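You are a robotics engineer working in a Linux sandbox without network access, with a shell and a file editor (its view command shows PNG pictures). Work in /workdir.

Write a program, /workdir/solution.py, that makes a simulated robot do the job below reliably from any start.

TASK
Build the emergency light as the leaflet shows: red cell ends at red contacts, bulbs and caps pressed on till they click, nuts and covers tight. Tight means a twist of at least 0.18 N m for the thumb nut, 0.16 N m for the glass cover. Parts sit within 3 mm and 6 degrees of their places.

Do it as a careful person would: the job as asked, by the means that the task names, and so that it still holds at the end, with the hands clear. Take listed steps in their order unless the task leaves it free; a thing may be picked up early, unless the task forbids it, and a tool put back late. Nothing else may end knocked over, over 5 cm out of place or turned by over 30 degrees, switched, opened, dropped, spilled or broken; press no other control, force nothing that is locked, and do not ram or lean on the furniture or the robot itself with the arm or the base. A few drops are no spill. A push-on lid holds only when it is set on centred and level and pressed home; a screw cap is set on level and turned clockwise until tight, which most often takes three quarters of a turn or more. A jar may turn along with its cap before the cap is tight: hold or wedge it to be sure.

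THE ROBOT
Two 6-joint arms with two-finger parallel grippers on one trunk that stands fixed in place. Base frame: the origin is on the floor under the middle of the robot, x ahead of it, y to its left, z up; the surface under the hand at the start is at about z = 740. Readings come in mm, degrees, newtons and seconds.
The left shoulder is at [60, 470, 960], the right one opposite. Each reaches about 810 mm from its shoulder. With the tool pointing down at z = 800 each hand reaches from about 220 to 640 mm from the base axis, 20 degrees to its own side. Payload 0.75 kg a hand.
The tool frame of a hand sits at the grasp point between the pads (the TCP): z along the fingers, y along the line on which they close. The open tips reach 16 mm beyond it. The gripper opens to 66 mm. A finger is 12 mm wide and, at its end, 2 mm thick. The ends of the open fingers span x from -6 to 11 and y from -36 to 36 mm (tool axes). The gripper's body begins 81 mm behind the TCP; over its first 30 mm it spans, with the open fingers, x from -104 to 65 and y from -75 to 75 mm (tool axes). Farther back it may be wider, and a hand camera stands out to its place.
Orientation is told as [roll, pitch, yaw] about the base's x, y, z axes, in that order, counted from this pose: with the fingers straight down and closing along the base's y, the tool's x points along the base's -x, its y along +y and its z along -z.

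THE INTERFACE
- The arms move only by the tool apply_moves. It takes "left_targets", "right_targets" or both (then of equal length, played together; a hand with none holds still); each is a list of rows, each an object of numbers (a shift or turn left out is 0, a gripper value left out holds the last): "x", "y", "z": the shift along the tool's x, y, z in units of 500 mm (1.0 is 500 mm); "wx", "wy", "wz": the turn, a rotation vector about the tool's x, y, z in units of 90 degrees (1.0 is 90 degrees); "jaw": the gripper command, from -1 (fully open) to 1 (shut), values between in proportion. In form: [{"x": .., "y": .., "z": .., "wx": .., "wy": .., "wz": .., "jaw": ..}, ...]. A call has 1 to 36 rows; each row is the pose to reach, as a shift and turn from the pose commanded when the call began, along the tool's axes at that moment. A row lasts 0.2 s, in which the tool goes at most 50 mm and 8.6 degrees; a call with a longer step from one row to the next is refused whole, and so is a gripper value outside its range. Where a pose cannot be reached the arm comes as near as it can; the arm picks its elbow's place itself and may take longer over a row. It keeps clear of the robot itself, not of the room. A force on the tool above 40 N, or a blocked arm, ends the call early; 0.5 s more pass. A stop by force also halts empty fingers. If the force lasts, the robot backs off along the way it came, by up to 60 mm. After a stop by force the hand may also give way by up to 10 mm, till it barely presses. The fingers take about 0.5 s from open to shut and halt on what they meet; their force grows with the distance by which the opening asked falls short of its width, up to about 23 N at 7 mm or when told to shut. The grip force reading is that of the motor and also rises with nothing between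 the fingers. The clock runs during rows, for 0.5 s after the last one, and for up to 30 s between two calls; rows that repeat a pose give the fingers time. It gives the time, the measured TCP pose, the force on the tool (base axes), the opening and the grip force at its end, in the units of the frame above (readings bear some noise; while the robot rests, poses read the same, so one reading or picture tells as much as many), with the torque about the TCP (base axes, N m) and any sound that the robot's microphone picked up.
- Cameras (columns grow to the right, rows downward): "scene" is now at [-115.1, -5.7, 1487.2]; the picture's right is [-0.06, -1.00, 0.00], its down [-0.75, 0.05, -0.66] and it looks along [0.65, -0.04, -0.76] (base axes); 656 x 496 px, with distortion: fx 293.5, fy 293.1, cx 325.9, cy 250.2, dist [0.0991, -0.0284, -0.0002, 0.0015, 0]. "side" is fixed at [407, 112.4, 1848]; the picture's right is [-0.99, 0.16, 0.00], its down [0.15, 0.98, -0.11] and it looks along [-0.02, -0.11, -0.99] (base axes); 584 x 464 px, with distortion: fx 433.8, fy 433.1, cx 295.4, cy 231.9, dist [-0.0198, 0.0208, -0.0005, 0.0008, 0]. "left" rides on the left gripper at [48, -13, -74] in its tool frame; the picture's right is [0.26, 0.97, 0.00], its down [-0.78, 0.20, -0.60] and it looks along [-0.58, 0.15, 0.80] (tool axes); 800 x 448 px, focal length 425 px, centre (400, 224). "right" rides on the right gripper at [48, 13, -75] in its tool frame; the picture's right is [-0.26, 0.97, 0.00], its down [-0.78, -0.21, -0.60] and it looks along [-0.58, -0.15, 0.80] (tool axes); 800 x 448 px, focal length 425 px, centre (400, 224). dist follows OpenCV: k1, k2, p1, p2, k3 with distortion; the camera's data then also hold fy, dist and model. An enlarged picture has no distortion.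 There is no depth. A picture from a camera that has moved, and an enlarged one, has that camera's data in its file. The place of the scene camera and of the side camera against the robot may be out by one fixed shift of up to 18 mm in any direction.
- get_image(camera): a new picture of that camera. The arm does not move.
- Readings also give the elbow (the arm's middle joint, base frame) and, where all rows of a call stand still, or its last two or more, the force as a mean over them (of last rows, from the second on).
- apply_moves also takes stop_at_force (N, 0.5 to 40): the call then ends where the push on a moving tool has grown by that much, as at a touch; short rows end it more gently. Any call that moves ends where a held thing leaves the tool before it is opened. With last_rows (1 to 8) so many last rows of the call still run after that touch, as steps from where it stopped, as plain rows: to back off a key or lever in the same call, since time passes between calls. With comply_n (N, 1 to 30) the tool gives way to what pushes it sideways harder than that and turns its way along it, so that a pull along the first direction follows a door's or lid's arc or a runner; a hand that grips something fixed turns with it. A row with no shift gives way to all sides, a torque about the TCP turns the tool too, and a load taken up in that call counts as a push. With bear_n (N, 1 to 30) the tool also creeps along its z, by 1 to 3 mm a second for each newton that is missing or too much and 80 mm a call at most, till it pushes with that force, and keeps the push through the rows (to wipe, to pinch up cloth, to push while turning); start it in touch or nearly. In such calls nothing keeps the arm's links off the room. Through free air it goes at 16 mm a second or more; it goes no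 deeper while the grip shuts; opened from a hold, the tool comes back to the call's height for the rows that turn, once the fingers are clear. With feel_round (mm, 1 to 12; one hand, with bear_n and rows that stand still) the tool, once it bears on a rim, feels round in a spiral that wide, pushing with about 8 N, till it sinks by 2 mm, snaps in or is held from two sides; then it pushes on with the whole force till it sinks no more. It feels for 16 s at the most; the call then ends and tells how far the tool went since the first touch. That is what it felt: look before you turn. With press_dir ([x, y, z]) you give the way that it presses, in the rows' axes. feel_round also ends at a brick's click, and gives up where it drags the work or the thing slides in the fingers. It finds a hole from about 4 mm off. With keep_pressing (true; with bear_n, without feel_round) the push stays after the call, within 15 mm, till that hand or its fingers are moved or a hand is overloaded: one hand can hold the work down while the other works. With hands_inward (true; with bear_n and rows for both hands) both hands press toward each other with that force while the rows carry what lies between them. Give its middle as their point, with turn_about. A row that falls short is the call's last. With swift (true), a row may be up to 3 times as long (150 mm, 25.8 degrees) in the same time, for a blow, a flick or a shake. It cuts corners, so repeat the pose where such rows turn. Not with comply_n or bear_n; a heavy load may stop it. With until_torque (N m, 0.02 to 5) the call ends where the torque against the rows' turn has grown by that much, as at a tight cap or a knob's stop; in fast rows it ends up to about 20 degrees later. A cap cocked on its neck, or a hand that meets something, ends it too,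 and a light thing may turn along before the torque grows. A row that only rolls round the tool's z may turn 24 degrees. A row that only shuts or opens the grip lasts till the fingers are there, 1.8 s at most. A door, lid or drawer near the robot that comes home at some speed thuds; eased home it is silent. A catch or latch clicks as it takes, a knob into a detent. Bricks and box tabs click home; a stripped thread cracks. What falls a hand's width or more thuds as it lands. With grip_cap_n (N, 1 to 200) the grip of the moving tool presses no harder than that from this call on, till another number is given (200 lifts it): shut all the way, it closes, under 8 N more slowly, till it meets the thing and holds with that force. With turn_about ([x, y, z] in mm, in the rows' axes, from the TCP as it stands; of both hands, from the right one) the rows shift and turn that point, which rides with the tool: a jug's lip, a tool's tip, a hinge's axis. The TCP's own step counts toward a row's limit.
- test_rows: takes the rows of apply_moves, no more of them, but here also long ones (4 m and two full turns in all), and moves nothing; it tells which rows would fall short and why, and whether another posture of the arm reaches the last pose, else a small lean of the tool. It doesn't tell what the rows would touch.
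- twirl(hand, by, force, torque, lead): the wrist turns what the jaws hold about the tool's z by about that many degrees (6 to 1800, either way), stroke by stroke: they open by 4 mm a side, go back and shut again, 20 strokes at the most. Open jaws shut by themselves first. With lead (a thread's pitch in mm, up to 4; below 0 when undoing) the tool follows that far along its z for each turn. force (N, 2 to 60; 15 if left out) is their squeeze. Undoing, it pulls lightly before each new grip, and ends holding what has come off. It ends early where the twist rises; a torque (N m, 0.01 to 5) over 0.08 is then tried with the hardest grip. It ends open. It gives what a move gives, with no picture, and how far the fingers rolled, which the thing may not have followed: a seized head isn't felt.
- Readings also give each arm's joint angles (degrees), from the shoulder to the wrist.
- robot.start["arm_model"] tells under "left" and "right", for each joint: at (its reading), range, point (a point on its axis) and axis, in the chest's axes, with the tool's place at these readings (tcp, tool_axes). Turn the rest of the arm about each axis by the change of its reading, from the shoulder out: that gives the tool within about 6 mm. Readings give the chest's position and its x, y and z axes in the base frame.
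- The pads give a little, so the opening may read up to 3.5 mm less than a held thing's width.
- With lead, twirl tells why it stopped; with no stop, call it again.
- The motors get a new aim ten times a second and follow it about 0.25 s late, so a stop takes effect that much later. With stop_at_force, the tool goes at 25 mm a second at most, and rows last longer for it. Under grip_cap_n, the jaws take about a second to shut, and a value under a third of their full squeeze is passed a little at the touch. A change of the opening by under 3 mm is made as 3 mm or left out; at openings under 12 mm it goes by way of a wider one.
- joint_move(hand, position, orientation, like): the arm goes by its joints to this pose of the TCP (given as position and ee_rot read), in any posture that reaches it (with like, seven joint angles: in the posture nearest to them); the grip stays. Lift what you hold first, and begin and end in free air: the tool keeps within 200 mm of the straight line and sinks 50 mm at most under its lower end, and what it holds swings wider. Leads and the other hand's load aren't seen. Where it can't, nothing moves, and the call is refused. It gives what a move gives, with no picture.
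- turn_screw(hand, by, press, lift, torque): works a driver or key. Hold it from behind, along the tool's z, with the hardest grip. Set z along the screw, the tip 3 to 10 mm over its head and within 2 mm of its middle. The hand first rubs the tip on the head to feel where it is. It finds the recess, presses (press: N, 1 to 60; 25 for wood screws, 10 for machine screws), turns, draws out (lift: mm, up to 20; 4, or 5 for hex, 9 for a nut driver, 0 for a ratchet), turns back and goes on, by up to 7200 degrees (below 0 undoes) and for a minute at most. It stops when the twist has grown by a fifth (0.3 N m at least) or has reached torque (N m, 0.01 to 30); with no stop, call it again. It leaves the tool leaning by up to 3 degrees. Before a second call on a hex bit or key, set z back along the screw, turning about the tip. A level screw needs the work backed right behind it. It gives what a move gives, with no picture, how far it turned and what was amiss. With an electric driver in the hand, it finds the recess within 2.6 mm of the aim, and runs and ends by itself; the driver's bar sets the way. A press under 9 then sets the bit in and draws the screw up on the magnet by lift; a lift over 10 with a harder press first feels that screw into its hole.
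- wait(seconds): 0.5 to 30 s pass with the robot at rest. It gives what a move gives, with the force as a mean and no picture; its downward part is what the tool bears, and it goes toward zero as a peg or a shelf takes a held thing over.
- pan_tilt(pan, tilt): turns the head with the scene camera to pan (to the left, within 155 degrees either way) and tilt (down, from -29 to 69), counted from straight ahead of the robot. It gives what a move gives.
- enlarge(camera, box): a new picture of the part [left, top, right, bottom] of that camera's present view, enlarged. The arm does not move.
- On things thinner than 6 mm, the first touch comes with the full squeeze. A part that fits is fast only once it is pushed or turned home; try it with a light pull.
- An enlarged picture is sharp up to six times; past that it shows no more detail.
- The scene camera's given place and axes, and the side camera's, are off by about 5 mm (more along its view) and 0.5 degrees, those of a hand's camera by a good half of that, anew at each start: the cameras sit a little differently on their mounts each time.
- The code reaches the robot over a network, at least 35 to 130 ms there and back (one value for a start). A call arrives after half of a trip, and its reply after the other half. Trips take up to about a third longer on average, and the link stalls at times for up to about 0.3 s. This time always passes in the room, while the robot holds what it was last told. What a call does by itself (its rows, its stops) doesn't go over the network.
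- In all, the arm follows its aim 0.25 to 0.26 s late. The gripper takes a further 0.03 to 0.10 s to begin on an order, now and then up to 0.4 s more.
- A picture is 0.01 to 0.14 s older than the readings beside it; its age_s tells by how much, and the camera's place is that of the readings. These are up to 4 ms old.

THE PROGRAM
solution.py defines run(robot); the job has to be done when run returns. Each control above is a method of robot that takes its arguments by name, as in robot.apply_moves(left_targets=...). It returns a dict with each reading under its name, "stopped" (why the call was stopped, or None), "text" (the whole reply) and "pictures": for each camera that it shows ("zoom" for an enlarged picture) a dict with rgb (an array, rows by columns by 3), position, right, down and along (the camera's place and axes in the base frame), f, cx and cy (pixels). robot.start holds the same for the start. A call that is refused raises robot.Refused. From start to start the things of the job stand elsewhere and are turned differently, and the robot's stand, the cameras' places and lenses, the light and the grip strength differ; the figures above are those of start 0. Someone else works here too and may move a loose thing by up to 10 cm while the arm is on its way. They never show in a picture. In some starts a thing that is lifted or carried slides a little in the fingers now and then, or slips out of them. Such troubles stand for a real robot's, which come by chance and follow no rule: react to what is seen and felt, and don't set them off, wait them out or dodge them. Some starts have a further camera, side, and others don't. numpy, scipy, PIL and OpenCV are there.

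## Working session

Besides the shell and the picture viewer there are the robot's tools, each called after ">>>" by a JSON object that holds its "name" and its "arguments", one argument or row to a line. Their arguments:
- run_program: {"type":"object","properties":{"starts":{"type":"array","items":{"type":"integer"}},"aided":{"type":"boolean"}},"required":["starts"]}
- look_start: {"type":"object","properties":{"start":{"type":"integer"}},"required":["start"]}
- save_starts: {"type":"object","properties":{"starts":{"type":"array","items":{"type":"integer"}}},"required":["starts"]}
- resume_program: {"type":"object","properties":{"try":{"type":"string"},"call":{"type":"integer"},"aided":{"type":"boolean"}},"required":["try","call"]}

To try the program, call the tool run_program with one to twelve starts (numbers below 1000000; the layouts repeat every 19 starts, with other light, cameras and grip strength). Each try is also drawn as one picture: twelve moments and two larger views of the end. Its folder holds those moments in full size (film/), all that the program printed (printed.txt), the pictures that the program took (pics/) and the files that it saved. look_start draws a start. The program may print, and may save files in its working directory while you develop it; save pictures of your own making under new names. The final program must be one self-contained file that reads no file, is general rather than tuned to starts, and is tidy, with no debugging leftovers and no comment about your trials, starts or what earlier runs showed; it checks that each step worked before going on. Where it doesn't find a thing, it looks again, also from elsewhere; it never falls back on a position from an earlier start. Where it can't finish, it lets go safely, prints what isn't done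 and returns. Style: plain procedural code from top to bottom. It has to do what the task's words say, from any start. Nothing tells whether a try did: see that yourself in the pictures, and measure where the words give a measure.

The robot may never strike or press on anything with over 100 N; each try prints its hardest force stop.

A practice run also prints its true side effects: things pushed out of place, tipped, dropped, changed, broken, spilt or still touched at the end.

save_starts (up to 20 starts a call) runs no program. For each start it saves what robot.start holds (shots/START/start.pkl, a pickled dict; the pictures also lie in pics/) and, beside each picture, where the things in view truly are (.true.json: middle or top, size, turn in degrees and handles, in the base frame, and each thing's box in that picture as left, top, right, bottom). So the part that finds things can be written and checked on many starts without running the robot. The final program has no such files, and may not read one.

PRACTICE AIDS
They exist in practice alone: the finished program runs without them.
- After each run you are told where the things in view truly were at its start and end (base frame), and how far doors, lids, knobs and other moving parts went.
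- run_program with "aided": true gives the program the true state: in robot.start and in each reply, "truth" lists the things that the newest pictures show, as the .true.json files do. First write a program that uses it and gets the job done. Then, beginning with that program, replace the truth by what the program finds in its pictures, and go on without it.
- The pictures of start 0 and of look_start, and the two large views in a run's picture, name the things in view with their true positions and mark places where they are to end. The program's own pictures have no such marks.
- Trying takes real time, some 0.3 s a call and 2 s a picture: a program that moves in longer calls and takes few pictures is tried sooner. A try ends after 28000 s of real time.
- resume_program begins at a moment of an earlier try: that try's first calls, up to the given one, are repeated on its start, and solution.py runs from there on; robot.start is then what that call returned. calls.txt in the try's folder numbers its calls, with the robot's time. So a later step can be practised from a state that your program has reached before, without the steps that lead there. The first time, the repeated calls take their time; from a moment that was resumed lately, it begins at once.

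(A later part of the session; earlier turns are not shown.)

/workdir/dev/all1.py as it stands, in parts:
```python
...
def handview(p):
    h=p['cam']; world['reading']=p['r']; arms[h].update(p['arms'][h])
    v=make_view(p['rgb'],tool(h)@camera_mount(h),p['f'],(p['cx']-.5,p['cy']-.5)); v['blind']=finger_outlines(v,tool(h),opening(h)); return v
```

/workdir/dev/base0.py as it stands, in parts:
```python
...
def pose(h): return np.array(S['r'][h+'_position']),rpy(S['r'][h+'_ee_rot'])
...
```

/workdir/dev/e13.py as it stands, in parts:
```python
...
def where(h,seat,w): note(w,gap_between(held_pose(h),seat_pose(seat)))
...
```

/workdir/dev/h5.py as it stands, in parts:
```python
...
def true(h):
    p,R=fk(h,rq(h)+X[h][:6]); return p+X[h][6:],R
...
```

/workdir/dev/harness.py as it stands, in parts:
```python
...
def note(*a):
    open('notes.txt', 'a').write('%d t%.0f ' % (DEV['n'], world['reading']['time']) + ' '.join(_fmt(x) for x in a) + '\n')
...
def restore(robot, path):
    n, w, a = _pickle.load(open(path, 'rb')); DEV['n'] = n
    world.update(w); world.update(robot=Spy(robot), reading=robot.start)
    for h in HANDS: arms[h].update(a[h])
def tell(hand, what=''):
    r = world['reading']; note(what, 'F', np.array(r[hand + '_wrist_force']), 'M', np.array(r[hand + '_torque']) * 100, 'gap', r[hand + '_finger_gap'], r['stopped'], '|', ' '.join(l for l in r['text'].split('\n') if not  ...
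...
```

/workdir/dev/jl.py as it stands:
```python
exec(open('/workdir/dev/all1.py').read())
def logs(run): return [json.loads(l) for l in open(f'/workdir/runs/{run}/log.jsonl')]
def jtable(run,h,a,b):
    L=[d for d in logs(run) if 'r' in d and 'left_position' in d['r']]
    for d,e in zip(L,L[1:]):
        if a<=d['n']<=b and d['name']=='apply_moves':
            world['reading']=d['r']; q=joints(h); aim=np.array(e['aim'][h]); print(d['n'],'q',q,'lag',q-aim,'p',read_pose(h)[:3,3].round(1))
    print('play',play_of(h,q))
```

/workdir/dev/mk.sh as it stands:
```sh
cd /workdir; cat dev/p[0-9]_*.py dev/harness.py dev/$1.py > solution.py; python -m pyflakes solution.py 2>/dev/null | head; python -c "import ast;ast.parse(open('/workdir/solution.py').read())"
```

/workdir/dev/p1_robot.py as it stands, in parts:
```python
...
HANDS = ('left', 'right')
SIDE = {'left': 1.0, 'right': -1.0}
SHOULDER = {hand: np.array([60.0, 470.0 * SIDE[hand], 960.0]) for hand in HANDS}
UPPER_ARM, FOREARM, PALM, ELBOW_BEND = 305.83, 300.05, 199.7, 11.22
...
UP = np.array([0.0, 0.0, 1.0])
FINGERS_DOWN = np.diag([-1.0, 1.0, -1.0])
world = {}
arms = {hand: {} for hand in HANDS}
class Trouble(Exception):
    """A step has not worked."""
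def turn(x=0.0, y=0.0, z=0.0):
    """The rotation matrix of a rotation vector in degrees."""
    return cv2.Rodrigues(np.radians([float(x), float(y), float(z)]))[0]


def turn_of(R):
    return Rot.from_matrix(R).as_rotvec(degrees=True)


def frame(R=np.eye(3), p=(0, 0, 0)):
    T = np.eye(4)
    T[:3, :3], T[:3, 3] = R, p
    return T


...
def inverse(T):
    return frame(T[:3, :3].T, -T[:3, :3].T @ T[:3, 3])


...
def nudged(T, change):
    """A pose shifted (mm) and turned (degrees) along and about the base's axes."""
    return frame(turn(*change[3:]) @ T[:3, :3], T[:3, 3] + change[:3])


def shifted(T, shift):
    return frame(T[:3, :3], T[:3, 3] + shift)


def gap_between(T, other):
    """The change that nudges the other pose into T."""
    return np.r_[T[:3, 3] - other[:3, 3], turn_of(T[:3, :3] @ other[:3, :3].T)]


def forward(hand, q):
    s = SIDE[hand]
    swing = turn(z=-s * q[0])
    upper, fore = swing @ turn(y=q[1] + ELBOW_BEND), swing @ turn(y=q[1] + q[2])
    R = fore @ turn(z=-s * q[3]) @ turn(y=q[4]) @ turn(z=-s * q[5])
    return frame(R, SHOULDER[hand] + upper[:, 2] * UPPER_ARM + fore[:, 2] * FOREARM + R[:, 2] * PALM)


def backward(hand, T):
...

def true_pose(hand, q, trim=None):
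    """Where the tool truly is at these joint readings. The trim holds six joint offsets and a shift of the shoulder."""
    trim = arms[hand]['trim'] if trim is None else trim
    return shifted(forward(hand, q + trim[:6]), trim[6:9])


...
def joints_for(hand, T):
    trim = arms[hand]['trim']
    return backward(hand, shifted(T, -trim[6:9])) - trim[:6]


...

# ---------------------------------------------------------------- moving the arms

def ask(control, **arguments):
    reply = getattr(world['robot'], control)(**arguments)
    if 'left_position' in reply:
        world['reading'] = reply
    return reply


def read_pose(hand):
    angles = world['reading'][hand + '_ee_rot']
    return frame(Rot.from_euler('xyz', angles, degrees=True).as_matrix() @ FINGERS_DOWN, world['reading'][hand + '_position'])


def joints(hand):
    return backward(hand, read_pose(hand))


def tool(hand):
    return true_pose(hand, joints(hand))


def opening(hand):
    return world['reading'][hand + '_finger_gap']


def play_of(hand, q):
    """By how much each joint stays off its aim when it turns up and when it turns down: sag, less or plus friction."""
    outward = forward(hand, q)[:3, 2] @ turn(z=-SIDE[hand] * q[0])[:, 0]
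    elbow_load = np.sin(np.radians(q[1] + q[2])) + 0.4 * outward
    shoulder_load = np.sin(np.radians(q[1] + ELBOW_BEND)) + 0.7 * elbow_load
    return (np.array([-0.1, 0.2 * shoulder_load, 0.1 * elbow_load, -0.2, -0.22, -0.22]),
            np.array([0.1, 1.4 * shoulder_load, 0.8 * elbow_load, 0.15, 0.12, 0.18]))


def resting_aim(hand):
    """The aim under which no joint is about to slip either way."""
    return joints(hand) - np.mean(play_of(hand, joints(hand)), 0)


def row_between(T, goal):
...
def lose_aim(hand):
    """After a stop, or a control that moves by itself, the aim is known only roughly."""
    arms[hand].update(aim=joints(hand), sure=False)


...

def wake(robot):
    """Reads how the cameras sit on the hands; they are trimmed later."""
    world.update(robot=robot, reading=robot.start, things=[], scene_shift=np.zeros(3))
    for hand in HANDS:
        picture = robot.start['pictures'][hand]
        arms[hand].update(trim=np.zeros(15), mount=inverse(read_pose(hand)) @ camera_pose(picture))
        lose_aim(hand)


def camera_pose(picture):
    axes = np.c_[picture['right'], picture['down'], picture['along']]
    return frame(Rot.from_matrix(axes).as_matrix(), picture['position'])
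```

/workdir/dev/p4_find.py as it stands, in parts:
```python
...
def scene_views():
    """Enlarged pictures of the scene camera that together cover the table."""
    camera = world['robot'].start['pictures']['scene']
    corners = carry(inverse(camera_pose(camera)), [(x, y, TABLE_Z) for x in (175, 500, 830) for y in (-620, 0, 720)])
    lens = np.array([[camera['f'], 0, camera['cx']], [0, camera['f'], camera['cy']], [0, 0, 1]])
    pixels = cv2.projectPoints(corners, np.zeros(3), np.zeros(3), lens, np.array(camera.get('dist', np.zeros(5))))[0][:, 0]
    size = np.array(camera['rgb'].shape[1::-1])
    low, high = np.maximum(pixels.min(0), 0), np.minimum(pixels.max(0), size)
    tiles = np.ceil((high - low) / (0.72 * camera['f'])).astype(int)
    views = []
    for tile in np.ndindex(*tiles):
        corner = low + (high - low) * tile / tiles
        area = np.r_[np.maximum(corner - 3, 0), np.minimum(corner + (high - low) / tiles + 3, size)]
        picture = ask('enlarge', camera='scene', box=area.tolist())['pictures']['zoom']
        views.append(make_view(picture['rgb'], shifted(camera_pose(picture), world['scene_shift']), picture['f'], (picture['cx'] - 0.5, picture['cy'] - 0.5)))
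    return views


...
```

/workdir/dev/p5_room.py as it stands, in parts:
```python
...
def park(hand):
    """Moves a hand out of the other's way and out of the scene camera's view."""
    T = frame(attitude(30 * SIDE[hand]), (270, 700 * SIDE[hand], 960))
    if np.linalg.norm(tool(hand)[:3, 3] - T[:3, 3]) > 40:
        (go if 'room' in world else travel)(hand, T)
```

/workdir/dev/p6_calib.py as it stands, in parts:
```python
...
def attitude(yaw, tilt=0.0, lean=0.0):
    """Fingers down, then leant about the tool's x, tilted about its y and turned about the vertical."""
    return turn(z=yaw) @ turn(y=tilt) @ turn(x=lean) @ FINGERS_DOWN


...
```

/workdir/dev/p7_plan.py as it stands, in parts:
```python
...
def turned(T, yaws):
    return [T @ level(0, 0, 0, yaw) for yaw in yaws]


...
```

>>> {"name": "resume_program", "arguments": {
  "try": "019_start18",
  "call": 228
}}

```text
start 18: the program ran to its end; ended at 539 s after 29 calls; force stops 0; side effects: none; picture: runs/025_start18/film.png
truly, at the start (base frame, mm): emergency light housing middle [416.0, 54.0, 770.0], turned -90.0 degrees; battery cell middle [545.0, 459.0, 749.0], turned 68.0 degrees; battery cell middle [362.0, 373.0, 754.0], turned 7.0 degrees; battery cell middle [367.0, 331.0, 754.0], turned 7.0 degrees; battery cell middle [500.0, 269.0, 749.0], turned -3.0 degrees; charger module middle [418.0, 572.0, 754.0], turned -123.0 degrees; mains terminal middle [255.0, 505.0, 749.0], turned -12.0 degrees; surge module middle [572.0, 292.0, 752.0], turned -92.0 degrees; front plate middle [244.0, 114.0, 765.0], turned -87.0 degrees; spot reflector middle [531.0, 128.0, 757.0], turned -38.0 degrees; spot reflector middle [444.0, -235.0, 757.0], turned 27.0 degrees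; thumb nut middle [296.0, 298.0, 752.0], turned -19.0 degrees; spot bulb middle [340.0, -135.0, 753.0], turned -73.0 degrees; glass cover middle [477.0, -155.0, 760.0], turned 109.0 degrees; thumb nut middle [220.0, 381.0, 752.0], turned -62.0 degrees; spot bulb middle [396.0, -159.0, 753.0], turned 90.0 degrees
truly, at the end (base frame, mm): emergency light housing middle [416.0, 55.0, 770.0], turned -89.0 degrees; battery cell middle [545.0, 459.0, 749.0], turned 68.0 degrees; battery cell middle [362.0, 373.0, 754.0], turned 7.0 degrees; battery cell middle [367.0, 331.0, 754.0], turned 7.0 degrees; battery cell middle [500.0, 269.0, 749.0], turned -3.0 degrees; front plate middle [414.0, 55.0, 797.0], turned -89.0 degrees; spot reflector middle [531.0, 128.0, 757.0], turned -38.0 degrees; spot reflector middle [444.0, -235.0, 757.0], turned 27.0 degrees; thumb nut middle [414.0, 185.0, 805.0], turned 74.0 degrees; spot bulb middle [340.0, -135.0, 753.0], turned -73.0 degrees; glass cover middle [477.0, -155.0, 760.0], turned 109.0 degrees; thumb nut middle [220.0, 381.0, 752.0], turned -62.0 degrees; spot bulb middle [396.0, -159.0, 753.0], turned 90.0 degrees; glass cover middle [526.0, -275.0, 760.0], turned 14.0 degrees; button cap middle [398.0, 55.0, 812.0], turned 114.0 degrees; pilot cap middle [430.0, 55.0, 812.0], turned 51.0 degrees
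```

```bash
cd /workdir; cat runs/025_start18/notes.txt | cut -c1-230
```

```text
228 t498 [48.5 43.1 67.3 -0.1 61.0 -7.3]
231 t500 work 0.92 [-0.1 -0.0 -0.8 0.1 -0.1 0.1]
235 t504 touch [1.0 0.1 1.9 0.1 -0.1 0.0]
235 t504  F [8.3 -8.2 8.0] M [31.0 27.0 3.0] gap 0.00 None | heard: snap
235 t504 J [-418.0 -93.0 -210.9 -143.0 -142.0 -1.9 -369.0 105.0 238.3 -126.8 160.1 -1.6 0.0 -557.4 -308.7 0.5 -27.4 -0.0]
236 t506 d [-0.0 0.6 0.4 -0.0 0.2 0.0] lag [-0.0 0.6 0.1 0.1 -0.2 -0.1] F [1.7 -1.9 3.8] tau [-0.0 -2.5 -2.0 -0.0 -0.6 -0.0] M [-16.0 -26.0 -3.0] p [0.8 0.5 1.9] None 
237 t507 d [-0.0 1.2 0.8 -0.0 0.4 0.0] lag [-0.0 -0.0 -0.2 -0.0 -0.4 -0.0] F [6.0 -6.9 9.0] tau [0.0 -6.3 -5.7 0.0 -2.2 -0.0] M [0.0 -10.0 -2.0] p [0.7 0.6 1.8] None 
238 t509 d [-0.0 1.8 1.2 -0.0 0.6 0.0] lag [-0.0 -0.7 -0.6 -0.0 -0.7 -0.1] F [6.7 -7.8 13.7] tau [0.1 -9.1 -7.5 0.0 -2.6 -0.0] M [3.0 12.0 3.0] p [0.7 0.7 1.8] None 
239 t510 d [-0.0 2.4 1.6 -0.0 0.8 0.0] lag [-0.0 -1.3 -0.9 -0.0 -0.9 -0.1] F [10.2 -11.6 18.5] tau [0.0 -12.5 -10.6 0.0 -3.8 -0.0] M [17.0 30.0 2.0] p [0.5 0.9 1.8] None 
240 t512 d [-0.0 3.0 1.9 -0.0 1.1 0.0] lag [-0.0 -1.9 -1.3 -0.0 -1.0 -0.1] F [3.3 -3.4 21.1] tau [-0.1 -12.4 -8.0 -0.0 -1.6 -0.0] M [-12.0 -25.0 -1.0] p [0.4 1.0 1.7] None 
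241 t514 d [-0.0 2.2 1.4 -0.0 0.8 0.0] lag [0.0 -1.1 -0.7 -0.0 -0.6 -0.1] F [0.7 -1.0 15.9] tau [0.1 -9.0 -5.3 0.0 -0.7 0.0] M [8.0 -4.0 -3.0] p [-0.0 1.3 1.5] None 
242 t515 d [0.0 2.2 1.4 -0.0 1.8 0.0] lag [-0.0 -1.0 -0.9 -0.0 -0.8 -0.2] F [-1.1 1.2 13.6] tau [0.0 -7.3 -3.7 0.0 -0.0 0.0] M [-30.0 -29.0 0.0] p [-1.2 3.1 1.7] None 
243 t517 d [-0.0 2.2 1.4 -0.0 0.8 0.0] lag [-0.0 -1.0 -0.8 -0.0 0.1 -0.2] F [4.5 -5.0 19.3] tau [-0.0 -11.7 -8.1 0.0 -2.0 -0.0] M [27.0 27.0 -3.0] p [-1.0 2.9 1.6] None 
244 t518 d [-0.0 2.2 1.4 -0.0 -0.2 0.0] lag [-0.0 -1.1 -0.6 0.0 0.8 -0.3] F [-7.3 8.3 19.9] tau [0.0 -9.5 -2.6 0.0 1.8 0.0] M [-16.0 4.0 0.0] p [-0.9 2.7 1.6] None 
245 t520 d [-0.0 2.2 1.4 -0.0 0.8 0.0] lag [-0.0 -1.2 -0.6 0.0 -0.3 -0.2] F [0.5 -1.0 19.6] tau [0.2 -11.1 -6.4 0.1 -0.8 0.0] M [-2.0 -2.0 5.0] p [-0.9 2.8 1.6] None 
246 t522 d [1.5 2.2 1.4 -0.0 0.8 0.0] lag [-1.4 -1.2 -0.6 -0.3 -0.3 0.1] F [3.0 1.4 19.1] tau [-1.8 -10.8 -6.2 -0.6 -0.7 -0.0] M [-6.0 -29.0 0.0] p [-1.2 2.6 1.7] None 
247 t523 d [-0.0 2.2 1.4 -0.0 0.8 0.0] lag [-0.0 -1.2 -0.5 0.0 -0.3 -0.2] F [-4.2 4.8 17.3] tau [-0.0 -8.8 -3.3 0.0 0.9 0.0] M [-8.0 -19.0 1.0] p [-1.2 2.8 1.6] None 
248 t525 d [-1.5 2.2 1.4 -0.0 0.8 0.0] lag [1.4 -1.3 -0.4 0.2 -0.4 -0.2] F [2.0 -6.5 19.2] tau [1.5 -11.6 -7.9 0.5 -1.8 0.0] M [3.0 -4.0 -3.0] p [-1.0 3.1 1.6] None 
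249 t526 d [-0.0 2.2 1.4 -0.0 0.8 0.0] lag [-0.1 -1.2 -0.5 0.1 -0.3 0.0] F [-6.4 7.0 16.5] tau [0.1 -7.9 -2.1 0.0 1.6 0.0] M [-30.0 -12.0 -3.0] p [-1.1 3.0 1.6] None 
250 t528 d [0.0 2.2 2.0 -0.0 0.8 0.0] lag [-0.0 -1.2 -1.1 -0.0 -0.3 0.1] F [8.4 -9.2 20.8] tau [-0.1 -13.3 -10.4 -0.0 -3.2 -0.0] M [35.0 17.0 -6.0] p [-1.2 3.1 1.6] None 
251 t530 d [-0.0 2.2 1.4 -0.0 0.8 0.0] lag [0.0 -1.2 -0.5 -0.2 -0.2 0.1] F [-6.4 7.5 16.5] tau [-0.1 -7.8 -2.0 -0.0 1.7 0.0] M [-32.0 -10.0 2.0] p [-1.3 3.1 1.6] None 
252 t531 d [-0.0 2.2 0.8 -0.0 0.8 0.0] lag [-0.0 -1.1 -0.2 -0.0 0.0 0.1] F [-7.5 8.6 16.7] tau [-0.0 -7.7 -1.5 -0.0 2.0 0.0] M [1.0 -13.0 0.0] p [-1.2 3.0 1.6] None 
253 t533 d [-0.0 2.2 1.4 -0.0 0.8 0.0] lag [-0.0 -1.1 -0.8 -0.0 0.0 0.1] F [2.7 -3.6 19.5] tau [0.2 -11.5 -7.4 0.1 -1.5 0.0] M [29.0 27.0 -1.0] p [-1.2 3.0 1.5] None 
254 t534 d [0.0 2.2 1.4 0.8 0.8 0.0] lag [-0.2 -1.1 -0.7 -0.2 -0.0 -0.2] F [3.0 -2.8 20.1] tau [-0.2 -11.8 -7.5 -0.1 -1.4 -0.0] M [40.0 23.0 -5.0] p [-1.1 3.1 1.5] None 
255 t536 d [-0.0 2.2 1.4 -0.0 0.8 0.0] lag [-0.0 -1.2 -0.6 -0.1 -0.2 0.3] F [-5.7 7.4 18.1] tau [-0.3 -8.8 -2.6 -0.1 1.5 -0.0] M [-23.0 -4.0 1.0] p [-1.2 3.0 1.6] None 
256 t538 d [-0.0 2.2 1.4 -0.8 0.8 0.0] lag [0.1 -1.1 -0.7 0.3 -0.1 0.3] F [-2.6 2.2 18.5] tau [0.3 -9.8 -4.6 0.1 0.2 0.0] M [-11.0 10.0 8.0] p [-1.3 3.0 1.6] None 
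257 t539 d [-0.0 0.0 0.0 -0.0 0.0 0.0] lag [0.1 1.1 0.5 -0.0 0.1 -0.0] F [-4.8 5.3 -0.2] tau [0.1 1.1 2.3 0.0 1.5 0.0] M [4.0 1.0 -1.0] p [-0.0 -0.2 2.5] None 
```

```bash
cd /workdir; python - <<'E'
p='dev/p1_robot.py'; s=open(p).read()
s=s.replace('''def joints(hand):
    return backward(hand, read_pose(hand))
''','''def levers(hand, q, point=(0, 0, 0)):
    """How a point that rides with the tool shifts and turns for one degree of each joint."""
    ride = frame(p=point)
    return np.array([gap_between(forward(hand, q + 0.01 * e) @ ride, forward(hand, q) @ ride) / 0.01 for e in np.eye(6)]).T


def joints(hand):
    """The joint readings, made finer by the reading of the tool's pose."""
    q, weight = np.delete(world['reading'][hand + '_joint angles'], 2), np.array([0.5, 0.5, 0.5, 1, 1, 1])
    J = levers(hand, q) * weight[:, None]
    return q + np.linalg.solve(J.T @ J + np.eye(6), J.T @ (gap_between(read_pose(hand), forward(hand, q)) * weight))
''')
open(p,'w').write(s)
E
cat > dev/t26.py <<'E'
exec(open('dev/jl.py').read())
for run,h,a,b in (('022_start18','right',341,363),('024_start18','right',170,184),('024_start18','left',196,234)):
    L=[d for d in logs(run) if 'r' in d and 'left_position' in d['r']]; prev=None
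    for d,e in zip(L,L[1:]):
        if a<=d['n']<=b and d['name'] in('apply_moves','joint_move'):
            world['reading']=d['r']; q=joints(h); aim=np.array(e['aim'][h]); lo,hi=play_of(h,q)
            if prev is not None: print(d['n'],d['name'][:5],'q2 %.0f'%q[2],'dq',q-prev,'lag',q-aim,'res',gap_between(read_pose(h),forward(h,q))[:3])
            prev=q
E
python dev/t26.py
```

```text
343 apply q2 74 dq [ 0.11  3.09  0.89  0.   -3.92 -0.14] lag [-0.2   0.37 -0.06 -0.21  0.21  0.22] res [ 0.03  0.04 -0.05]
344 apply q2 74 dq [-0.02 -0.03  0.08 -0.04 -0.13 -0.1 ] lag [-0.22  0.34  0.01 -0.26  0.09  0.12] res [ 0.01  0.07 -0.05]
345 apply q2 73 dq [ 0.03 -3.78 -1.13  0.27  5.39 -0.19] lag [-0.19  2.37  0.63  0.01  0.05 -0.05] res [-0.06 -0.02  0.02]
347 apply q2 49 dq [  7.78   6.24 -24.24  -0.22  18.54  -0.33] lag [ 0.01  0.62  0.82  0.05 -0.14 -0.12] res [-0.01 -0.01 -0.02]
348 apply q2 33 dq [  7.88   8.84 -16.37   0.31   7.62   0.35] lag [ 0.24  0.03  1.8   0.08 -0.59 -0.03] res [-0.03 -0.02 -0.03]
350 apply q2 34 dq [-0.51  1.02  1.17 -0.03 -1.89 -0.38] lag [0.13 0.5  0.24 0.13 0.16 0.2 ] res [-0.04 -0.04  0.  ]
352 apply q2 34 dq [ 0.02  0.14  0.07  0.05 -0.35  0.01] lag [ 0.    1.55  0.32 -0.03  0.09 -0.01] res [ 0.01  0.06 -0.02]
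353 apply q2 37 dq [-0.02  0.13  2.86 -0.12 -3.45  0.  ] lag [-0.11  0.74 -0.12  0.11  0.25 -0.05] res [-0.04 -0.02 -0.02]
355 apply q2 37 dq [-0.01  0.01  0.19 -0.   -0.27  0.  ] lag [-0.01  1.39  0.51 -0.18 -0.27 -0.01] res [-0.08 -0.09  0.02]
356 apply q2 37 dq [-0.    0.02  0.26  0.3  -0.24 -0.02] lag [-0.01  1.49  0.4   0.1  -0.16 -0.03] res [-0.02 -0.01  0.  ]
357 apply q2 37 dq [ 0.03 -0.05 -0.37 -0.09  0.41  0.01] lag [ 0.02  1.32 -0.01  0.    0.39 -0.01] res [-0.03 -0.   -0.01]
358 apply q2 37 dq [-0.01  0.06  0.18 -0.2  -0.21  0.01] lag [-0.02  1.41  0.56 -0.12 -0.28 -0.03] res [-0.04 -0.01  0.  ]
359 apply q2 37 dq [-0.02 -0.06 -0.41  0.23  0.09 -0.02] lag [-0.02  1.32 -0.08  0.08  0.08 -0.05] res [ 0.03  0.05 -0.01]
360 apply q2 36 dq [ 0.03 -0.   -0.95 -0.13  1.23  0.01] lag [ 0.04  1.25 -0.39 -0.14  0.64  0.01] res [-0.05 -0.03 -0.01]
361 apply q2 39 dq [ 0.04  0.04  3.24 -0.   -3.16  0.02] lag [0.01 0.05 0.27 0.05 0.38 0.13] res [ 0.06  0.09 -0.03]
363 apply q2 38 dq [ 0.    0.22 -0.65  0.    0.66 -0.01] lag [-0.    1.43 -0.01 -0.01  0.47 -0.06] res [-0.06 -0.07  0.  ]
171 apply q2 134 dq [ 96.14  18.68  17.47 -23.49 -47.75  72.45] lag [-0.22  0.35 -0.82  1.27  0.98 -1.13] res [-0.04 -0.04  0.01]
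173 apply q2 135 dq [-0.7   3.53  0.39 -4.23 -4.1   3.47] lag [ 0.06  0.34 -0.59  1.13  0.47 -0.94] res [-0.   -0.03 -0.01]
174 apply q2 134 dq [-0.17  3.93 -0.25 -4.79 -2.72  4.89] lag [-0.08  0.32  0.03  3.09  0.67 -3.1 ] res [-0.03 -0.04 -0.02]
175 apply q2 134 dq [-0.    0.07 -0.08 -1.76 -0.6   1.75] lag [-0.08  0.39 -0.04  1.33  0.07 -1.35] res [-0.05  0.01 -0.03]
176 apply q2 133 dq [ -0.03  -7.79  -0.78  13.58   7.92 -14.01] lag [-0.11  1.5   0.1   1.66  0.24 -1.56] res [-0.03 -0.01 -0.02]
178 apply q2 83 dq [  3.16  20.19 -50.87  12.46  28.84 -30.02] lag [-0.47  0.71  0.18  0.41  0.24 -0.14] res [-0.01  0.03 -0.02]
179 apply q2 35 dq [  3.73  26.77 -47.93  10.24  19.28 -27.37] lag [-0.22  1.48 -1.07 -0.03  0.94  0.35] res [-0.06 -0.08  0.01]
181 apply q2 38 dq [ 0.02  0.32  3.78 -0.18 -4.13 -0.14] lag [-0.33  1.1  -0.6   0.    0.49  0.42] res [-0.02 -0.04  0.  ]
183 apply q2 37 dq [ 0.11  0.16 -1.3   0.21  0.87 -0.18] lag [-0.31  1.13 -0.26  0.01  0.54  0.3 ] res [-0.02 -0.01 -0.03]
184 apply q2 37 dq [-0.02  0.82 -0.01  0.04 -1.3  -0.3 ] lag [-0.26  0.93 -1.74  0.16  0.94 -0.13] res [ 0.02  0.05 -0.03]
197 apply q2 43 dq [-0.35  2.34  1.86 -0.11 -4.54 -0.32] lag [ 0.3  -0.23  1.43  0.58 -0.48  0.03] res [0.   0.02 0.01]
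199 apply q2 41 dq [-0.4   2.61 -1.45 -0.58 -0.89 -0.28] lag [ 0.18  0.23  1.33  0.43  0.1  -0.38] res [-0.03 -0.02 -0.03]
200 apply q2 42 dq [-0.02 -0.57  0.05  0.63 -0.44  0.36] lag [-0.07  1.86  1.41  0.42 -0.4  -0.31] res [-0.02  0.   -0.02]
201 apply q2 43 dq [ 0.21  1.04  1.74 -0.44 -2.15  0.02] lag [-0.02 -0.19  1.82  0.5  -0.61 -0.3 ] res [-0.02 -0.03 -0.01]
202 apply q2 42 dq [-0.01  0.9  -1.37 -0.    0.81 -0.01] lag [ 0.09 -0.05  2.    0.51 -0.5  -0.13] res [-0.03  0.03 -0.01]
203 apply q2 41 dq [ 0.    0.02 -0.54 -0.    0.17  0.  ] lag [ 0.16  0.71  1.8   0.53 -0.33 -0.05] res [ 0.   -0.05 -0.03]
204 apply q2 42 dq [-0.03 -0.03  0.24 -0.01 -0.46 -0.01] lag [ 0.14  0.67  2.03  0.52 -0.79 -0.06] res [-0.02  0.04  0.  ]
205 apply q2 41 dq [-0.   -4.5  -0.17 -0.15  4.14  0.  ] lag [ 0.13  1.48  2.9   0.37 -1.28 -0.05] res [-0.03  0.05  0.01]
207 apply q2 64 dq [-16.4  -15.91  22.18   0.83  -5.57  -1.3 ] lag [-0.15  2.02  0.82  0.33 -0.42 -0.42] res [ 0.01 -0.02 -0.04]
209 apply q2 64 dq [ 0.17  1.68  0.02 -0.26 -1.68  0.42] lag [-0.15  0.41  1.16  0.6  -0.26 -0.75] res [-0.01  0.01 -0.03]
211 apply q2 64 dq [ 0.02  0.05  0.37  0.1  -0.21 -0.41] lag [ 0.04  0.46  0.51  0.31 -0.02 -0.16] res [-0.01  0.01 -0.02]
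212 apply q2 65 dq [-0.12  0.43  0.63  0.01 -1.48 -0.16] lag [ 0.04  0.14  0.5   0.34 -0.21 -0.56] res [-0.02  0.01 -0.02]
213 apply q2 65 dq [-0.04 -0.03  0.33  0.08 -0.53 -0.03] lag [-0.04 -0.34 -0.09  0.12 -0.47 -0.11] res [ 0.04 -0.02 -0.01]
214 apply q2 65 dq [ 0.02 -0.04  0.01  0.17  0.22 -0.17] lag [-0.02  1.15  0.72  0.24 -0.3  -0.28] res [ 0.01 -0.02  0.02]
215 apply q2 65 dq [ 0.01 -0.03  0.13  0.26 -0.    0.01] lag [-0.01  1.12  0.85  0.5  -0.3  -0.27] res [ 0.01 -0.02 -0.02]
216 apply q2 63 dq [-0.02 -3.43 -2.    0.02  5.92 -0.03] lag [-0.03  1.85  1.86  0.56 -0.59 -0.42] res [0.01 0.   0.  ]
219 apply q2 49 dq [ 16.1   15.39 -14.2   -4.05 -24.84   2.7 ] lag [ 0.26 -0.23  2.34  0.56 -0.18 -0.19] res [-0.01  0.05 -0.01]
221 apply q2 43 dq [-0.52  4.21 -5.4  -0.07  0.22 -0.47] lag [ 0.22 -0.51  3.05  0.82 -1.12 -0.1 ] res [-0.03 -0.   -0.01]
222 apply q2 42 dq [ 0.01  2.41 -1.37 -0.71 -1.8   0.3 ] lag [ 0.18 -0.26  2.22  0.43 -0.62 -0.27] res [-0.05  0.04 -0.01]
223 apply q2 44 dq [ 0.   -0.36  1.86  0.88  0.99 -0.04] lag [ 0.18  1.86  1.41  0.4  -0.35 -0.24] res [-0.03  0.03  0.01]
224 apply q2 44 dq [-0.01 -0.02 -0.42 -0.61 -0.85  0.32] lag [ 0.14  0.76  2.09  0.29 -0.37 -0.02] res [-0.06  0.07 -0.  ]
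225 apply q2 43 dq [ 0.05  0.02 -0.16 -0.   -0.06  0.02] lag [ 0.19  0.78  1.93  0.29 -0.44  0.01] res [-0.01 -0.01 -0.04]
226 apply q2 43 dq [-0.   -4.35 -0.23  0.72  4.49 -0.3 ] lag [ 0.19  1.96  2.03  0.53 -0.38  0.08] res [-0.01 -0.   -0.02]
228 apply q2 72 dq [-10.66 -21.35  28.39   1.9   -6.7   -4.1 ] lag [-0.02  2.01  0.52  0.44  0.23 -0.42] res [ 0.02 -0.07 -0.04]
229 apply q2 103 dq [-10.64 -15.31  31.63   1.58 -16.16  -3.73] lag [-0.12  1.86  0.19  1.01  0.4  -0.95] res [ 0.03 -0.02 -0.03]
231 apply q2 105 dq [ 0.17  3.13  1.48 -1.27 -5.32  1.21] lag [-0.27  0.3   0.38  1.3   0.05 -1.36] res [-0.02 -0.02 -0.01]
233 apply q2 105 dq [ 0.26  0.28 -0.01 -0.71 -0.4   0.99] lag [-0.19  0.37  0.53  1.    0.08 -0.96] res [ 0.04 -0.04 -0.05]
234 apply q2 105 dq [-0.11  0.93  0.5   0.7  -1.77 -1.19] lag [-0.18  0.11  0.45  1.04 -0.23 -1.21] res [ 0.02 -0.02  0.01]
```

```bash
cd /workdir; python - <<'E'
p='dev/p1_robot.py'; s=open(p).read()
a=s.index("# ---------------------------------------------------------------- moving the arms"); b=s.index("def wake(robot):")
new='''# ---------------------------------------------------------------- moving the arms

STIFFNESS = np.array([0.75, 4.6, 4.0, 1.36, 0.65, 0.18])  # N m for each degree that a joint stays off its aim


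def ask(control, **arguments):
    reply = getattr(world['robot'], control)(**arguments)
    if 'left_position' in reply:
        take_reading(reply)
    return reply


def take_reading(reply):
    """Notes the joint readings, made finer by the reading of the tool's pose, and any click."""
    world['reading'] = reply
    world['clicks'] += 'snap' in str(reply.get('heard'))
    weight = np.array([0.5, 0.5, 0.5, 1, 1, 1])
    for hand in HANDS:
        q = np.delete(reply[hand + '_joint angles'], 2)
        J = levers(hand, q) * weight[:, None]
        arms[hand]['q'] = q + np.linalg.solve(J.T @ J + np.eye(6), J.T @ (gap_between(read_pose(hand), forward(hand, q)) * weight))


def read_pose(hand):
    angles = world['reading'][hand + '_ee_rot']
    return frame(Rot.from_euler('xyz', angles, degrees=True).as_matrix() @ FINGERS_DOWN, world['reading'][hand + '_position'])


def joints(hand):
    return arms[hand]['q']


def tool(hand):
    return true_pose(hand, joints(hand))


def opening(hand):
    return world['reading'][hand + '_finger_gap']


def play_of(hand, q):
    """By how much each joint stays off its aim when it turns up and when it turns down: sag, less or plus friction."""
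    outward = forward(hand, q)[:3, 2] @ turn(z=-SIDE[hand] * q[0])[:, 0]
    elbow_load = np.sin(np.radians(q[1] + q[2])) + 0.4 * outward
    shoulder_load = np.sin(np.radians(q[1] + ELBOW_BEND)) + 0.7 * elbow_load
    return (np.array([-0.1, 0.2 * shoulder_load, 0.1 * elbow_load, -0.2, -0.22, -0.22]),
            np.array([0.1, 1.4 * shoulder_load, 0.8 * elbow_load, 0.15, 0.12, 0.18]))


def resting_aim(hand):
    """The aim under which no joint is about to slip either way."""
    return joints(hand) - np.mean(play_of(hand, joints(hand)), 0)


def infer_aim(hand, before):
    """In free air a joint rests within its play, and at its edge if it has just turned. That keeps the noted aim true."""
    q = joints(hand)
    rising, falling = play_of(hand, q)
    lag = np.clip(q - arms[hand]['aim'], rising, falling)
    moved = np.clip((np.abs(q - before) - 0.1) / 0.4, 0, 0.8)
    arms[hand]['aim'] = q - lag - (np.where(q > before, rising, falling) - lag) * moved


def send(hand, rows, aim, gap=None, **options):
    """Plays rows that end at the given aim; gives the reply."""
    if gap is not None:
        rows = [dict(row, jaw=float(np.clip(1 - gap / 33, -1, 1))) for row in rows]
    reply = ask('apply_moves', **{hand + '_targets': rows}, **options)
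    astray = reply['stopped'] or 'out of reach' in reply['text'] or 'bear_n' in options
    arms[hand]['aim'] = joints(hand) if astray else np.array(aim)
    return reply


def play(hand, path, gap=None, **options):
    """Sends the arm's aim through a list of joint angles."""
    steps = [inverse(forward(hand, arms[hand]['aim'])) @ forward(hand, q) for q in path]
    rows = [dict(zip(('x', 'y', 'z', 'wx', 'wy', 'wz'), np.r_[T[:3, 3] / 500, turn_of(T[:3, :3]) / 90].tolist())) for T in steps]
    return send(hand, rows, path[-1], gap, **options)


def joint_path(hand, last, stride):
    """Even steps from the present aim to another one, the last of them twice."""
    first = arms[hand]['aim']
    count = rows_needed(hand, first, last, stride)
    return [first + (last - first) * (i + 1) / count for i in range(count)] + [last]


def rows_needed(hand, first, last, stride):
    poses = [forward(hand, first + (last - first) * s) for s in np.linspace(0, 1, 9)]
    steps = np.array([gap_between(a, b) for a, b in zip(poses, poses[1:])])
    return int(8 * max(np.linalg.norm(steps[:, :3], axis=1).max() / stride, np.linalg.norm(steps[:, 3:], axis=1).max() / 8)) + 1


def travel(hand, T, gap=None):
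    """A long move through free air, joint by joint."""
    goal, before = joints_for(hand, T), joints(hand)
    path = joint_path(hand, goal - np.where(goal > before, *play_of(hand, goal)), 42)
    for i in range(0, len(path), 36):
        if play(hand, path[i:i + 36], gap)['stopped']:
            raise Trouble(f'the {hand} hand was stopped on its way')
    infer_aim(hand, before)


def slide(hand, T, gap=None, stride=20.0, free=True):
    """A short straight move that takes up the play of each joint as it goes. Unless free, it may end in touch."""
    before = now = joints(hand)
    start = tool(hand)
    change = gap_between(T, start)
    count = min(int(max(np.linalg.norm(change[:3]) / stride, np.linalg.norm(change[3:]) / 5)) + 1, 35)
    path, lag = [], now - arms[hand]['aim']
    for i in range(count):
        q = joints_for(hand, nudged(start, change * (i + 1) / count))
        lag = lag + (np.where(q > now, *play_of(hand, q)) - lag) * np.clip(np.abs(q - now) / 0.15, 0, 0.9)
        path.append(q - lag)
        now = q
    if play(hand, path + path[-1:], gap)['stopped']:
        raise Trouble(f'the {hand} hand was stopped')
    if free:
        infer_aim(hand, before)


def settle(hand, T, within, tries):
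    """Corrects the tool's place until the readings say that it is there."""
    for _ in range(tries):
        if np.linalg.norm(gap_between(T, tool(hand)) * (1, 1, 0.6, 1, 1, 1)) < within:
            return
        slide(hand, T)


def steer(hand, point, miss):
    """Takes up a miss in x, y and heading of a point that rides with the tool, by the wrist alone. Rocking frees its joints."""
    q = joints(hand)
    J = levers(hand, q + arms[hand]['trim'][:6], point)[[0, 1, 5], 3:]
    change = np.clip(np.linalg.solve(J.T @ J + 0.02 * np.eye(3), J.T @ miss), -2.5, 2.5)
    aim = resting_aim(hand) + np.r_[0, 0, 0, change]
    play(hand, [aim + np.r_[0, 0, 0, swing, swing, -swing] for swing in (0.5, -0.45, 0.35, -0.25, 0.15, 0, 0)])
    infer_aim(hand, joints(hand))


def nod(hand, rise, free=True):
    """Raises or lowers the tool by the shoulder alone, so that it goes along a known arc."""
    before, aim = joints(hand), resting_aim(hand)
    change = rise / levers(hand, before)[2, 1]
    aim[1] = before[1] + change - play_of(hand, before)[int(change < 0)][1]
    if play(hand, joint_path(hand, np.r_[arms[hand]['aim'][0], aim[1:3], arms[hand]['aim'][3:]], 8))['stopped']:
        raise Trouble(f'the {hand} hand was stopped')
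    if free:
        infer_aim(hand, before)


def set_jaws(hand, gap):
    play(hand, [arms[hand]['aim']] * 3, gap)
    return opening(hand)


'''
s=s[:a]+new+s[b:]
s=s.replace('''def true_pose(hand, q, trim=None):''','''def levers(hand, q, point=(0, 0, 0)):
    """How a point that rides with the tool shifts and turns for one degree of each joint."""
    ride = frame(p=point)
    return np.array([gap_between(forward(hand, q + 0.01 * e) @ ride, forward(hand, q) @ ride) / 0.01 for e in np.eye(6)]).T


def true_pose(hand, q, trim=None):''')
s=s.replace('''    world.update(robot=robot, reading=robot.start, things=[], scene_shift=np.zeros(3))
''','''    world.update(robot=robot, scene=robot.start['pictures']['scene'], scene_shift=np.zeros(3), things=[], clicks=0)
    take_reading(robot.start)
''')
s=s.replace('''        arms[hand].update(trim=np.zeros(15), mount=inverse(read_pose(hand)) @ camera_pose(picture))
        lose_aim(hand)
''','''        arms[hand].update(trim=np.zeros(15), mount=inverse(read_pose(hand)) @ camera_pose(picture), aim=resting_aim(hand), held=None)
''')
open(p,'w').write(s)
p='dev/p4_find.py'; s=open(p).read()
s=s.replace("camera = world['robot'].start['pictures']['scene']","camera = world['scene']")
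open(p,'w').write(s)
p='dev/harness.py'; s=open(p).read()
s=s.replace("    for h in HANDS: arms[h].update(a[h])\n","    for h in HANDS: arms[h].update(a[h]); arms[h].setdefault('held', None)\n    world.setdefault('clicks', 0); world.setdefault('scene', world.get('cam')); take_reading(robot.start)\n")
open(p,'w').write(s)
p='dev/all1.py'; s=open(p).read()
s=s.replace("world['reading']=p['r']; arms[h].update(p['arms'][h])","arms[h].update(p['arms'][h]); world.setdefault('clicks',0); take_reading(p['r'])")
open(p,'w').write(s)
p='dev/jl.py'; s=open(p).read()
s=s.replace("world['reading']=d['r'];","world['clicks']=0; take_reading(d['r']);")
open(p,'w').write(s)
E
cat > dev/e19.py <<'E'
def run(robot):
    restore(robot,'/workdir/runs/019_start18/state_bearings.pkl'); rng=np.random.default_rng(0)
    for h in HANDS:
      for r,tilt in ((480,0),(545,0),(575,0),(610,-24)):
        E=[]
        for k in range(4):
            a=np.radians(-SIDE[h]*(35+rng.uniform(0,12))); G=frame(attitude(np.degrees(a)+rng.uniform(-40,40)*(tilt==0),tilt),SHOULDER[h]*(1,1,0)+(r*np.cos(a),r*np.sin(a),845))
            travel(h,shifted(G,(-30,30*SIDE[h],60))); travel(h,shifted(G,(rng.normal(),rng.normal(),30))); e0=gap_between(tool(h),G)[:3]
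            slide(h,shifted(G,7*UP)); e1=gap_between(tool(h),G)[:3]
            if k%2:
                for n in range(4):
                    arc=levers(h,joints(h))[:3,1]; m=gap_between(G,tool(h)); m=np.r_[(m[:3]-arc*m[2]/arc[2])[:2],m[5]]
                    if np.linalg.norm(m)<.45: break
                    steer(h,(0,0,0),m)
                e2=gap_between(tool(h),G)[:3]; nod(h,-e2[2]); m=gap_between(tool(h),G); note(h,r,joints(h)[2],'STEER',e0,e1,n,e2,m[:3],'%.2f'%np.linalg.norm((m[:3]-arc*m[2]/arc[2])[:2]))
            else:
                slide(h,G,stride=8); m=gap_between(tool(h),G); note(h,r,joints(h)[2],'slide',e0,e1,m[:3],'%.2f'%np.linalg.norm(m[:2]))
      park(h)
E
sh dev/mk.sh e19
```

```text
(no output)
```

>>> {"name": "resume_program", "arguments": {
  "try": "019_start18",
  "call": 49
}}

```text
start 18: the program ran to its end; ended at 373 s after 165 calls; force stops 0; side effects: none; picture: runs/026_start18/film.png
truly, at the start (base frame, mm): emergency light housing middle [416.0, 54.0, 770.0], turned -90.0 degrees; battery cell middle [545.0, 459.0, 749.0], turned 68.0 degrees; battery cell middle [362.0, 373.0, 754.0], turned 7.0 degrees; battery cell middle [367.0, 331.0, 754.0], turned 7.0 degrees; battery cell middle [500.0, 269.0, 749.0], turned -3.0 degrees; charger module middle [418.0, 572.0, 754.0], turned -123.0 degrees; mains terminal middle [255.0, 505.0, 749.0], turned -12.0 degrees; surge module middle [572.0, 292.0, 752.0], turned -92.0 degrees; front plate middle [244.0, 114.0, 765.0], turned -87.0 degrees; spot reflector middle [531.0, 128.0, 757.0], turned -38.0 degrees; spot reflector middle [444.0, -235.0, 757.0], turned 27.0 degrees; thumb nut middle [296.0, 298.0, 752.0], turned -19.0 degrees; spot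 bulb middle [340.0, -135.0, 753.0], turned -73.0 degrees; glass cover middle [477.0, -155.0, 760.0], turned 109.0 degrees; thumb nut middle [220.0, 381.0, 752.0], turned -62.0 degrees; spot bulb middle [396.0, -159.0, 753.0], turned 90.0 degrees
truly, at the end (base frame, mm): emergency light housing middle [416.0, 54.0, 770.0], turned -90.0 degrees; battery cell middle [545.0, 459.0, 749.0], turned 68.0 degrees; battery cell middle [362.0, 373.0, 754.0], turned 7.0 degrees; battery cell middle [367.0, 331.0, 754.0], turned 7.0 degrees; battery cell middle [500.0, 269.0, 749.0], turned -3.0 degrees; charger module middle [418.0, 572.0, 754.0], turned -123.0 degrees; mains terminal middle [255.0, 505.0, 749.0], turned -12.0 degrees; surge module middle [572.0, 292.0, 752.0], turned -92.0 degrees; front plate middle [244.0, 114.0, 765.0], turned -87.0 degrees; spot reflector middle [531.0, 128.0, 757.0], turned -38.0 degrees; spot reflector middle [444.0, -235.0, 757.0], turned 27.0 degrees; thumb nut middle [296.0, 298.0, 752.0], turned -19.0 degrees; spot bulb middle [340.0, -135.0, 753.0], turned -73.0 degrees; glass cover middle [477.0, -155.0, 760.0], turned 109.0 degrees; thumb nut middle [220.0, 381.0, 752.0], turned -62.0 degrees; spot bulb middle [396.0, -159.0, 753.0], turned 90.0 degrees
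```

```bash
cd /workdir; cat runs/026_start18/notes.txt | cut -c1-230
```

```text
53 t125 left 480 83.81 slide [1.5 -0.2 30.4] [1.4 -0.3 9.6] [-0.1 0.5 -0.7] 0.47
58 t133 left 480 82.85 STEER [-1.5 1.3 29.8] [1.7 -1.5 8.1] 1 [1.1 -1.2 8.0] [0.2 -0.7 1.3] 0.54
62 t138 left 480 83.58 slide [-0.4 0.9 29.8] [0.6 -1.0 7.8] [-0.4 -1.2 -0.2] 1.26
69 t150 left 480 82.78 STEER [-2.5 0.1 29.6] [0.8 -2.4 8.8] 3 [1.4 -1.2 9.0] [-0.1 0.2 -1.3] 0.14
73 t156 left 545 59.63 slide [1.1 0.3 29.0] [-0.2 -0.0 8.9] [0.3 0.9 0.1] 0.98
81 t169 left 545 58.11 STEER [-3.3 0.9 28.7] [0.2 -2.6 7.5] 3 [2.7 -1.7 11.8] [1.1 -0.7 -0.1] 1.26
85 t174 left 545 59.94 slide [-0.4 2.9 28.4] [-0.6 -1.9 7.8] [-1.3 -1.1 -1.6] 1.68
93 t188 left 545 58.66 STEER [-1.8 2.2 28.6] [0.7 -1.7 8.0] 3 [1.3 -1.1 8.4] [-0.3 0.0 -1.2] 0.14
97 t192 left 575 43.72 slide [-1.3 -0.9 29.3] [-0.1 -1.1 7.8] [-0.7 -0.8 -1.4] 1.03
102 t200 left 575 43.29 STEER [-0.1 2.4 28.6] [1.2 0.7 8.2] 1 [0.8 -0.6 5.9] [-0.8 -0.3 0.6] 0.96
106 t205 left 575 42.91 slide [-0.1 1.7 28.5] [0.9 0.1 6.2] [-0.2 -1.0 2.0] 1.04
111 t213 left 575 42.65 STEER [1.6 3.5 29.5] [1.0 0.4 7.4] 1 [1.1 -0.9 8.7] [0.7 0.5 -2.0] 1.02
115 t218 left 610 67.80 slide [1.7 0.0 28.6] [0.1 -0.8 7.9] [-0.6 -0.3 -0.3] 0.66
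123 t232 left 610 67.17 STEER [-1.9 1.3 28.0] [0.4 -0.3 8.1] 3 [0.2 -0.5 7.5] [-1.0 1.0 -0.1] 1.41
127 t236 left 610 67.52 slide [-2.9 -0.2 28.4] [0.1 -1.1 7.6] [0.4 0.3 -0.0] 0.45
131 t241 left 610 66.47 STEER [1.9 1.3 29.2] [0.9 -0.8 8.5] 0 [0.9 -0.8 8.5] [-0.8 -1.2 0.5] 1.43
136 t255 right 480 84.13 slide [3.4 -1.1 29.9] [0.0 1.0 8.3] [-0.9 1.1 -0.6] 1.43
143 t266 right 480 83.43 STEER [-0.9 -1.1 29.1] [1.1 0.6 8.0] 3 [1.3 1.5 8.5] [-0.1 0.4 1.0] 0.38
147 t272 right 480 83.96 slide [-0.0 -1.2 29.1] [1.3 0.9 8.2] [0.4 0.2 0.5] 0.49
152 t280 right 480 83.68 STEER [-1.2 0.8 29.1] [0.1 1.2 7.8] 1 [1.4 1.0 7.6] [-0.2 -0.8 -1.5] 0.53
156 t285 right 545 60.68 slide [0.5 -0.1 28.0] [0.7 0.5 7.6] [-0.1 -0.3 -0.5] 0.33
164 t298 right 545 59.69 STEER [-0.6 -0.4 28.9] [-0.5 1.4 8.4] 3 [1.5 1.1 8.7] [0.5 -0.1 -0.9] 0.67
168 t303 right 545 60.51 slide [-0.6 -0.1 28.5] [0.5 1.0 8.7] [-0.4 -0.2 -1.4] 0.47
174 t312 right 545 59.99 STEER [-0.0 -0.3 28.9] [-0.0 1.1 8.5] 2 [0.7 0.4 4.7] [-0.9 -1.0 0.4] 1.39
178 t316 right 575 44.17 slide [-2.1 -1.4 29.5] [-0.1 0.3 6.7] [0.1 -0.8 -2.1] 0.79
183 t324 right 575 43.90 STEER [-1.3 -3.2 27.7] [0.7 -1.2 6.2] 1 [0.4 0.6 4.0] [-1.5 -1.5 -3.2] 1.53
187 t328 right 575 43.91 slide [-1.4 -0.2 28.9] [0.3 1.3 5.9] [-0.1 0.7 -0.5] 0.67
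191 t334 right 575 42.99 STEER [-0.0 -1.4 27.9] [1.0 1.2 8.5] 0 [1.0 1.2 8.5] [-0.4 1.0 -0.9] 1.15
195 t340 right 610 68.55 slide [-0.4 0.4 29.1] [1.0 0.0 7.2] [0.4 -1.4 -0.6] 1.48
201 t349 right 610 67.72 STEER [0.5 0.4 29.1] [-0.1 0.5 8.0] 2 [0.8 0.8 9.1] [-0.5 -0.7 -1.8] 0.55
205 t354 right 610 68.00 slide [-1.2 -2.1 28.3] [0.1 0.8 7.8] [-0.4 -0.7 0.3] 0.79
213 t367 right 610 67.29 STEER [-2.0 -0.9 28.1] [0.4 -1.5 6.3] 3 [1.7 1.3 9.7] [0.4 1.0 0.3] 1.02
```

```bash
cd /workdir; cat > dev/t27.py <<'E'
exec(open('dev/jl.py').read())
L=[d for d in logs('026_start18') if 'r' in d]; world['clicks']=0
D={h:[] for h in HANDS}
for d0,d in zip(L,L[1:]):
    h=[h for h in HANDS if h+'_targets' in d['kw']][0]
    take_reading(d0['r']); q0=joints(h); take_reading(d['r']); q1=joints(h)
    a0=np.array(d['aim'][h]); r=d['kw'][h+'_targets']['last']
    a1=backward(h,forward(h,a0)@frame(turn(*[90*r[k] for k in('wx','wy','wz')]),[500*r[k] for k in 'xyz']))
    D[h].append((d['n'],d['kw'][h+'_targets']['n'],q0,q1,a0,a1))
j=int(sys.argv[1])
for h in HANDS[:1]:
    lag=0
    for n,rows,q0,q1,a0,a1 in D[h][:48]:
        lag+=(q1-q0-(a1-a0))[j]
        print(n,rows,'daim %.2f dq %.2f  cumlag %.2f'%((a1-a0)[j],(q1-q0)[j],lag),end=' | ' if n%2 else '\n')
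E
python dev/t27.py 0
```

```text
51 3 daim 0.08 dq -0.01  cumlag -0.08 | 52 3 daim 0.12 dq 0.01  cumlag -0.19
53 3 daim 0.11 dq 0.05  cumlag -0.25 | 54 8 daim 2.15 dq 2.20  cumlag -0.19
55 3 daim -0.41 dq -0.03  cumlag 0.19 | 56 3 daim -0.00 dq -0.03  cumlag 0.16
57 7 daim 0.07 dq -0.01  cumlag 0.08 | 58 3 daim -0.00 dq 0.02  cumlag 0.10
59 4 daim -3.64 dq -3.73  cumlag 0.01 | 60 3 daim 0.73 dq 0.43  cumlag -0.30
61 3 daim 0.09 dq 0.21  cumlag -0.18 | 62 2 daim -0.21 dq 0.01  cumlag 0.04
63 11 daim 3.86 dq 3.63  cumlag -0.19 | 64 3 daim 0.17 dq 0.12  cumlag -0.24
65 3 daim -0.24 dq -0.06  cumlag -0.06 | 66 7 daim 0.08 dq -0.02  cumlag -0.16
67 7 daim -0.02 dq 0.00  cumlag -0.14 | 68 7 daim 0.00 dq 0.04  cumlag -0.10
69 3 daim 0.00 dq -0.02  cumlag -0.12 | 70 7 daim 0.16 dq 0.06  cumlag -0.23
71 3 daim -0.34 dq -0.06  cumlag 0.05 | 72 3 daim 0.04 dq -0.02  cumlag -0.02
73 3 daim 0.08 dq 0.01  cumlag -0.09 | 74 5 daim -10.92 dq -11.07  cumlag -0.23
75 3 daim 1.27 dq 1.29  cumlag -0.21 | 76 3 daim -0.34 dq -0.00  cumlag 0.13
77 7 daim 0.10 dq -0.08  cumlag -0.05 | 78 7 daim -0.08 dq -0.03  cumlag -0.01
79 7 daim -0.03 dq -0.02  cumlag 0.01 | 80 7 daim -0.02 dq -0.04  cumlag -0.01
81 4 daim 0.00 dq 0.01  cumlag -0.00 | 82 4 daim 6.85 dq 6.74  cumlag -0.11
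83 3 daim 0.38 dq 0.08  cumlag -0.41 | 84 3 daim 0.18 dq 0.38  cumlag -0.20
85 3 daim -0.34 dq -0.02  cumlag 0.11 | 86 4 daim 0.71 dq 0.32  cumlag -0.27
87 3 daim 0.42 dq 0.27  cumlag -0.43 | 88 3 daim 0.06 dq 0.16  cumlag -0.33
89 7 daim -0.02 dq 0.01  cumlag -0.30 | 90 7 daim 0.01 dq 0.09  cumlag -0.22
91 7 daim 0.09 dq 0.03  cumlag -0.28 | 92 7 daim 0.03 dq -0.01  cumlag -0.32
93 4 daim -0.00 dq 0.01  cumlag -0.31 | 94 4 daim -7.59 dq -7.48  cumlag -0.20
95 3 daim 0.81 dq 0.73  cumlag -0.29 | 96 3 daim -0.15 dq 0.02  cumlag -0.12
97 2 daim -0.10 dq -0.00  cumlag -0.02 | 98 4 daim 3.98 dq 3.92  cumlag -0.08
```

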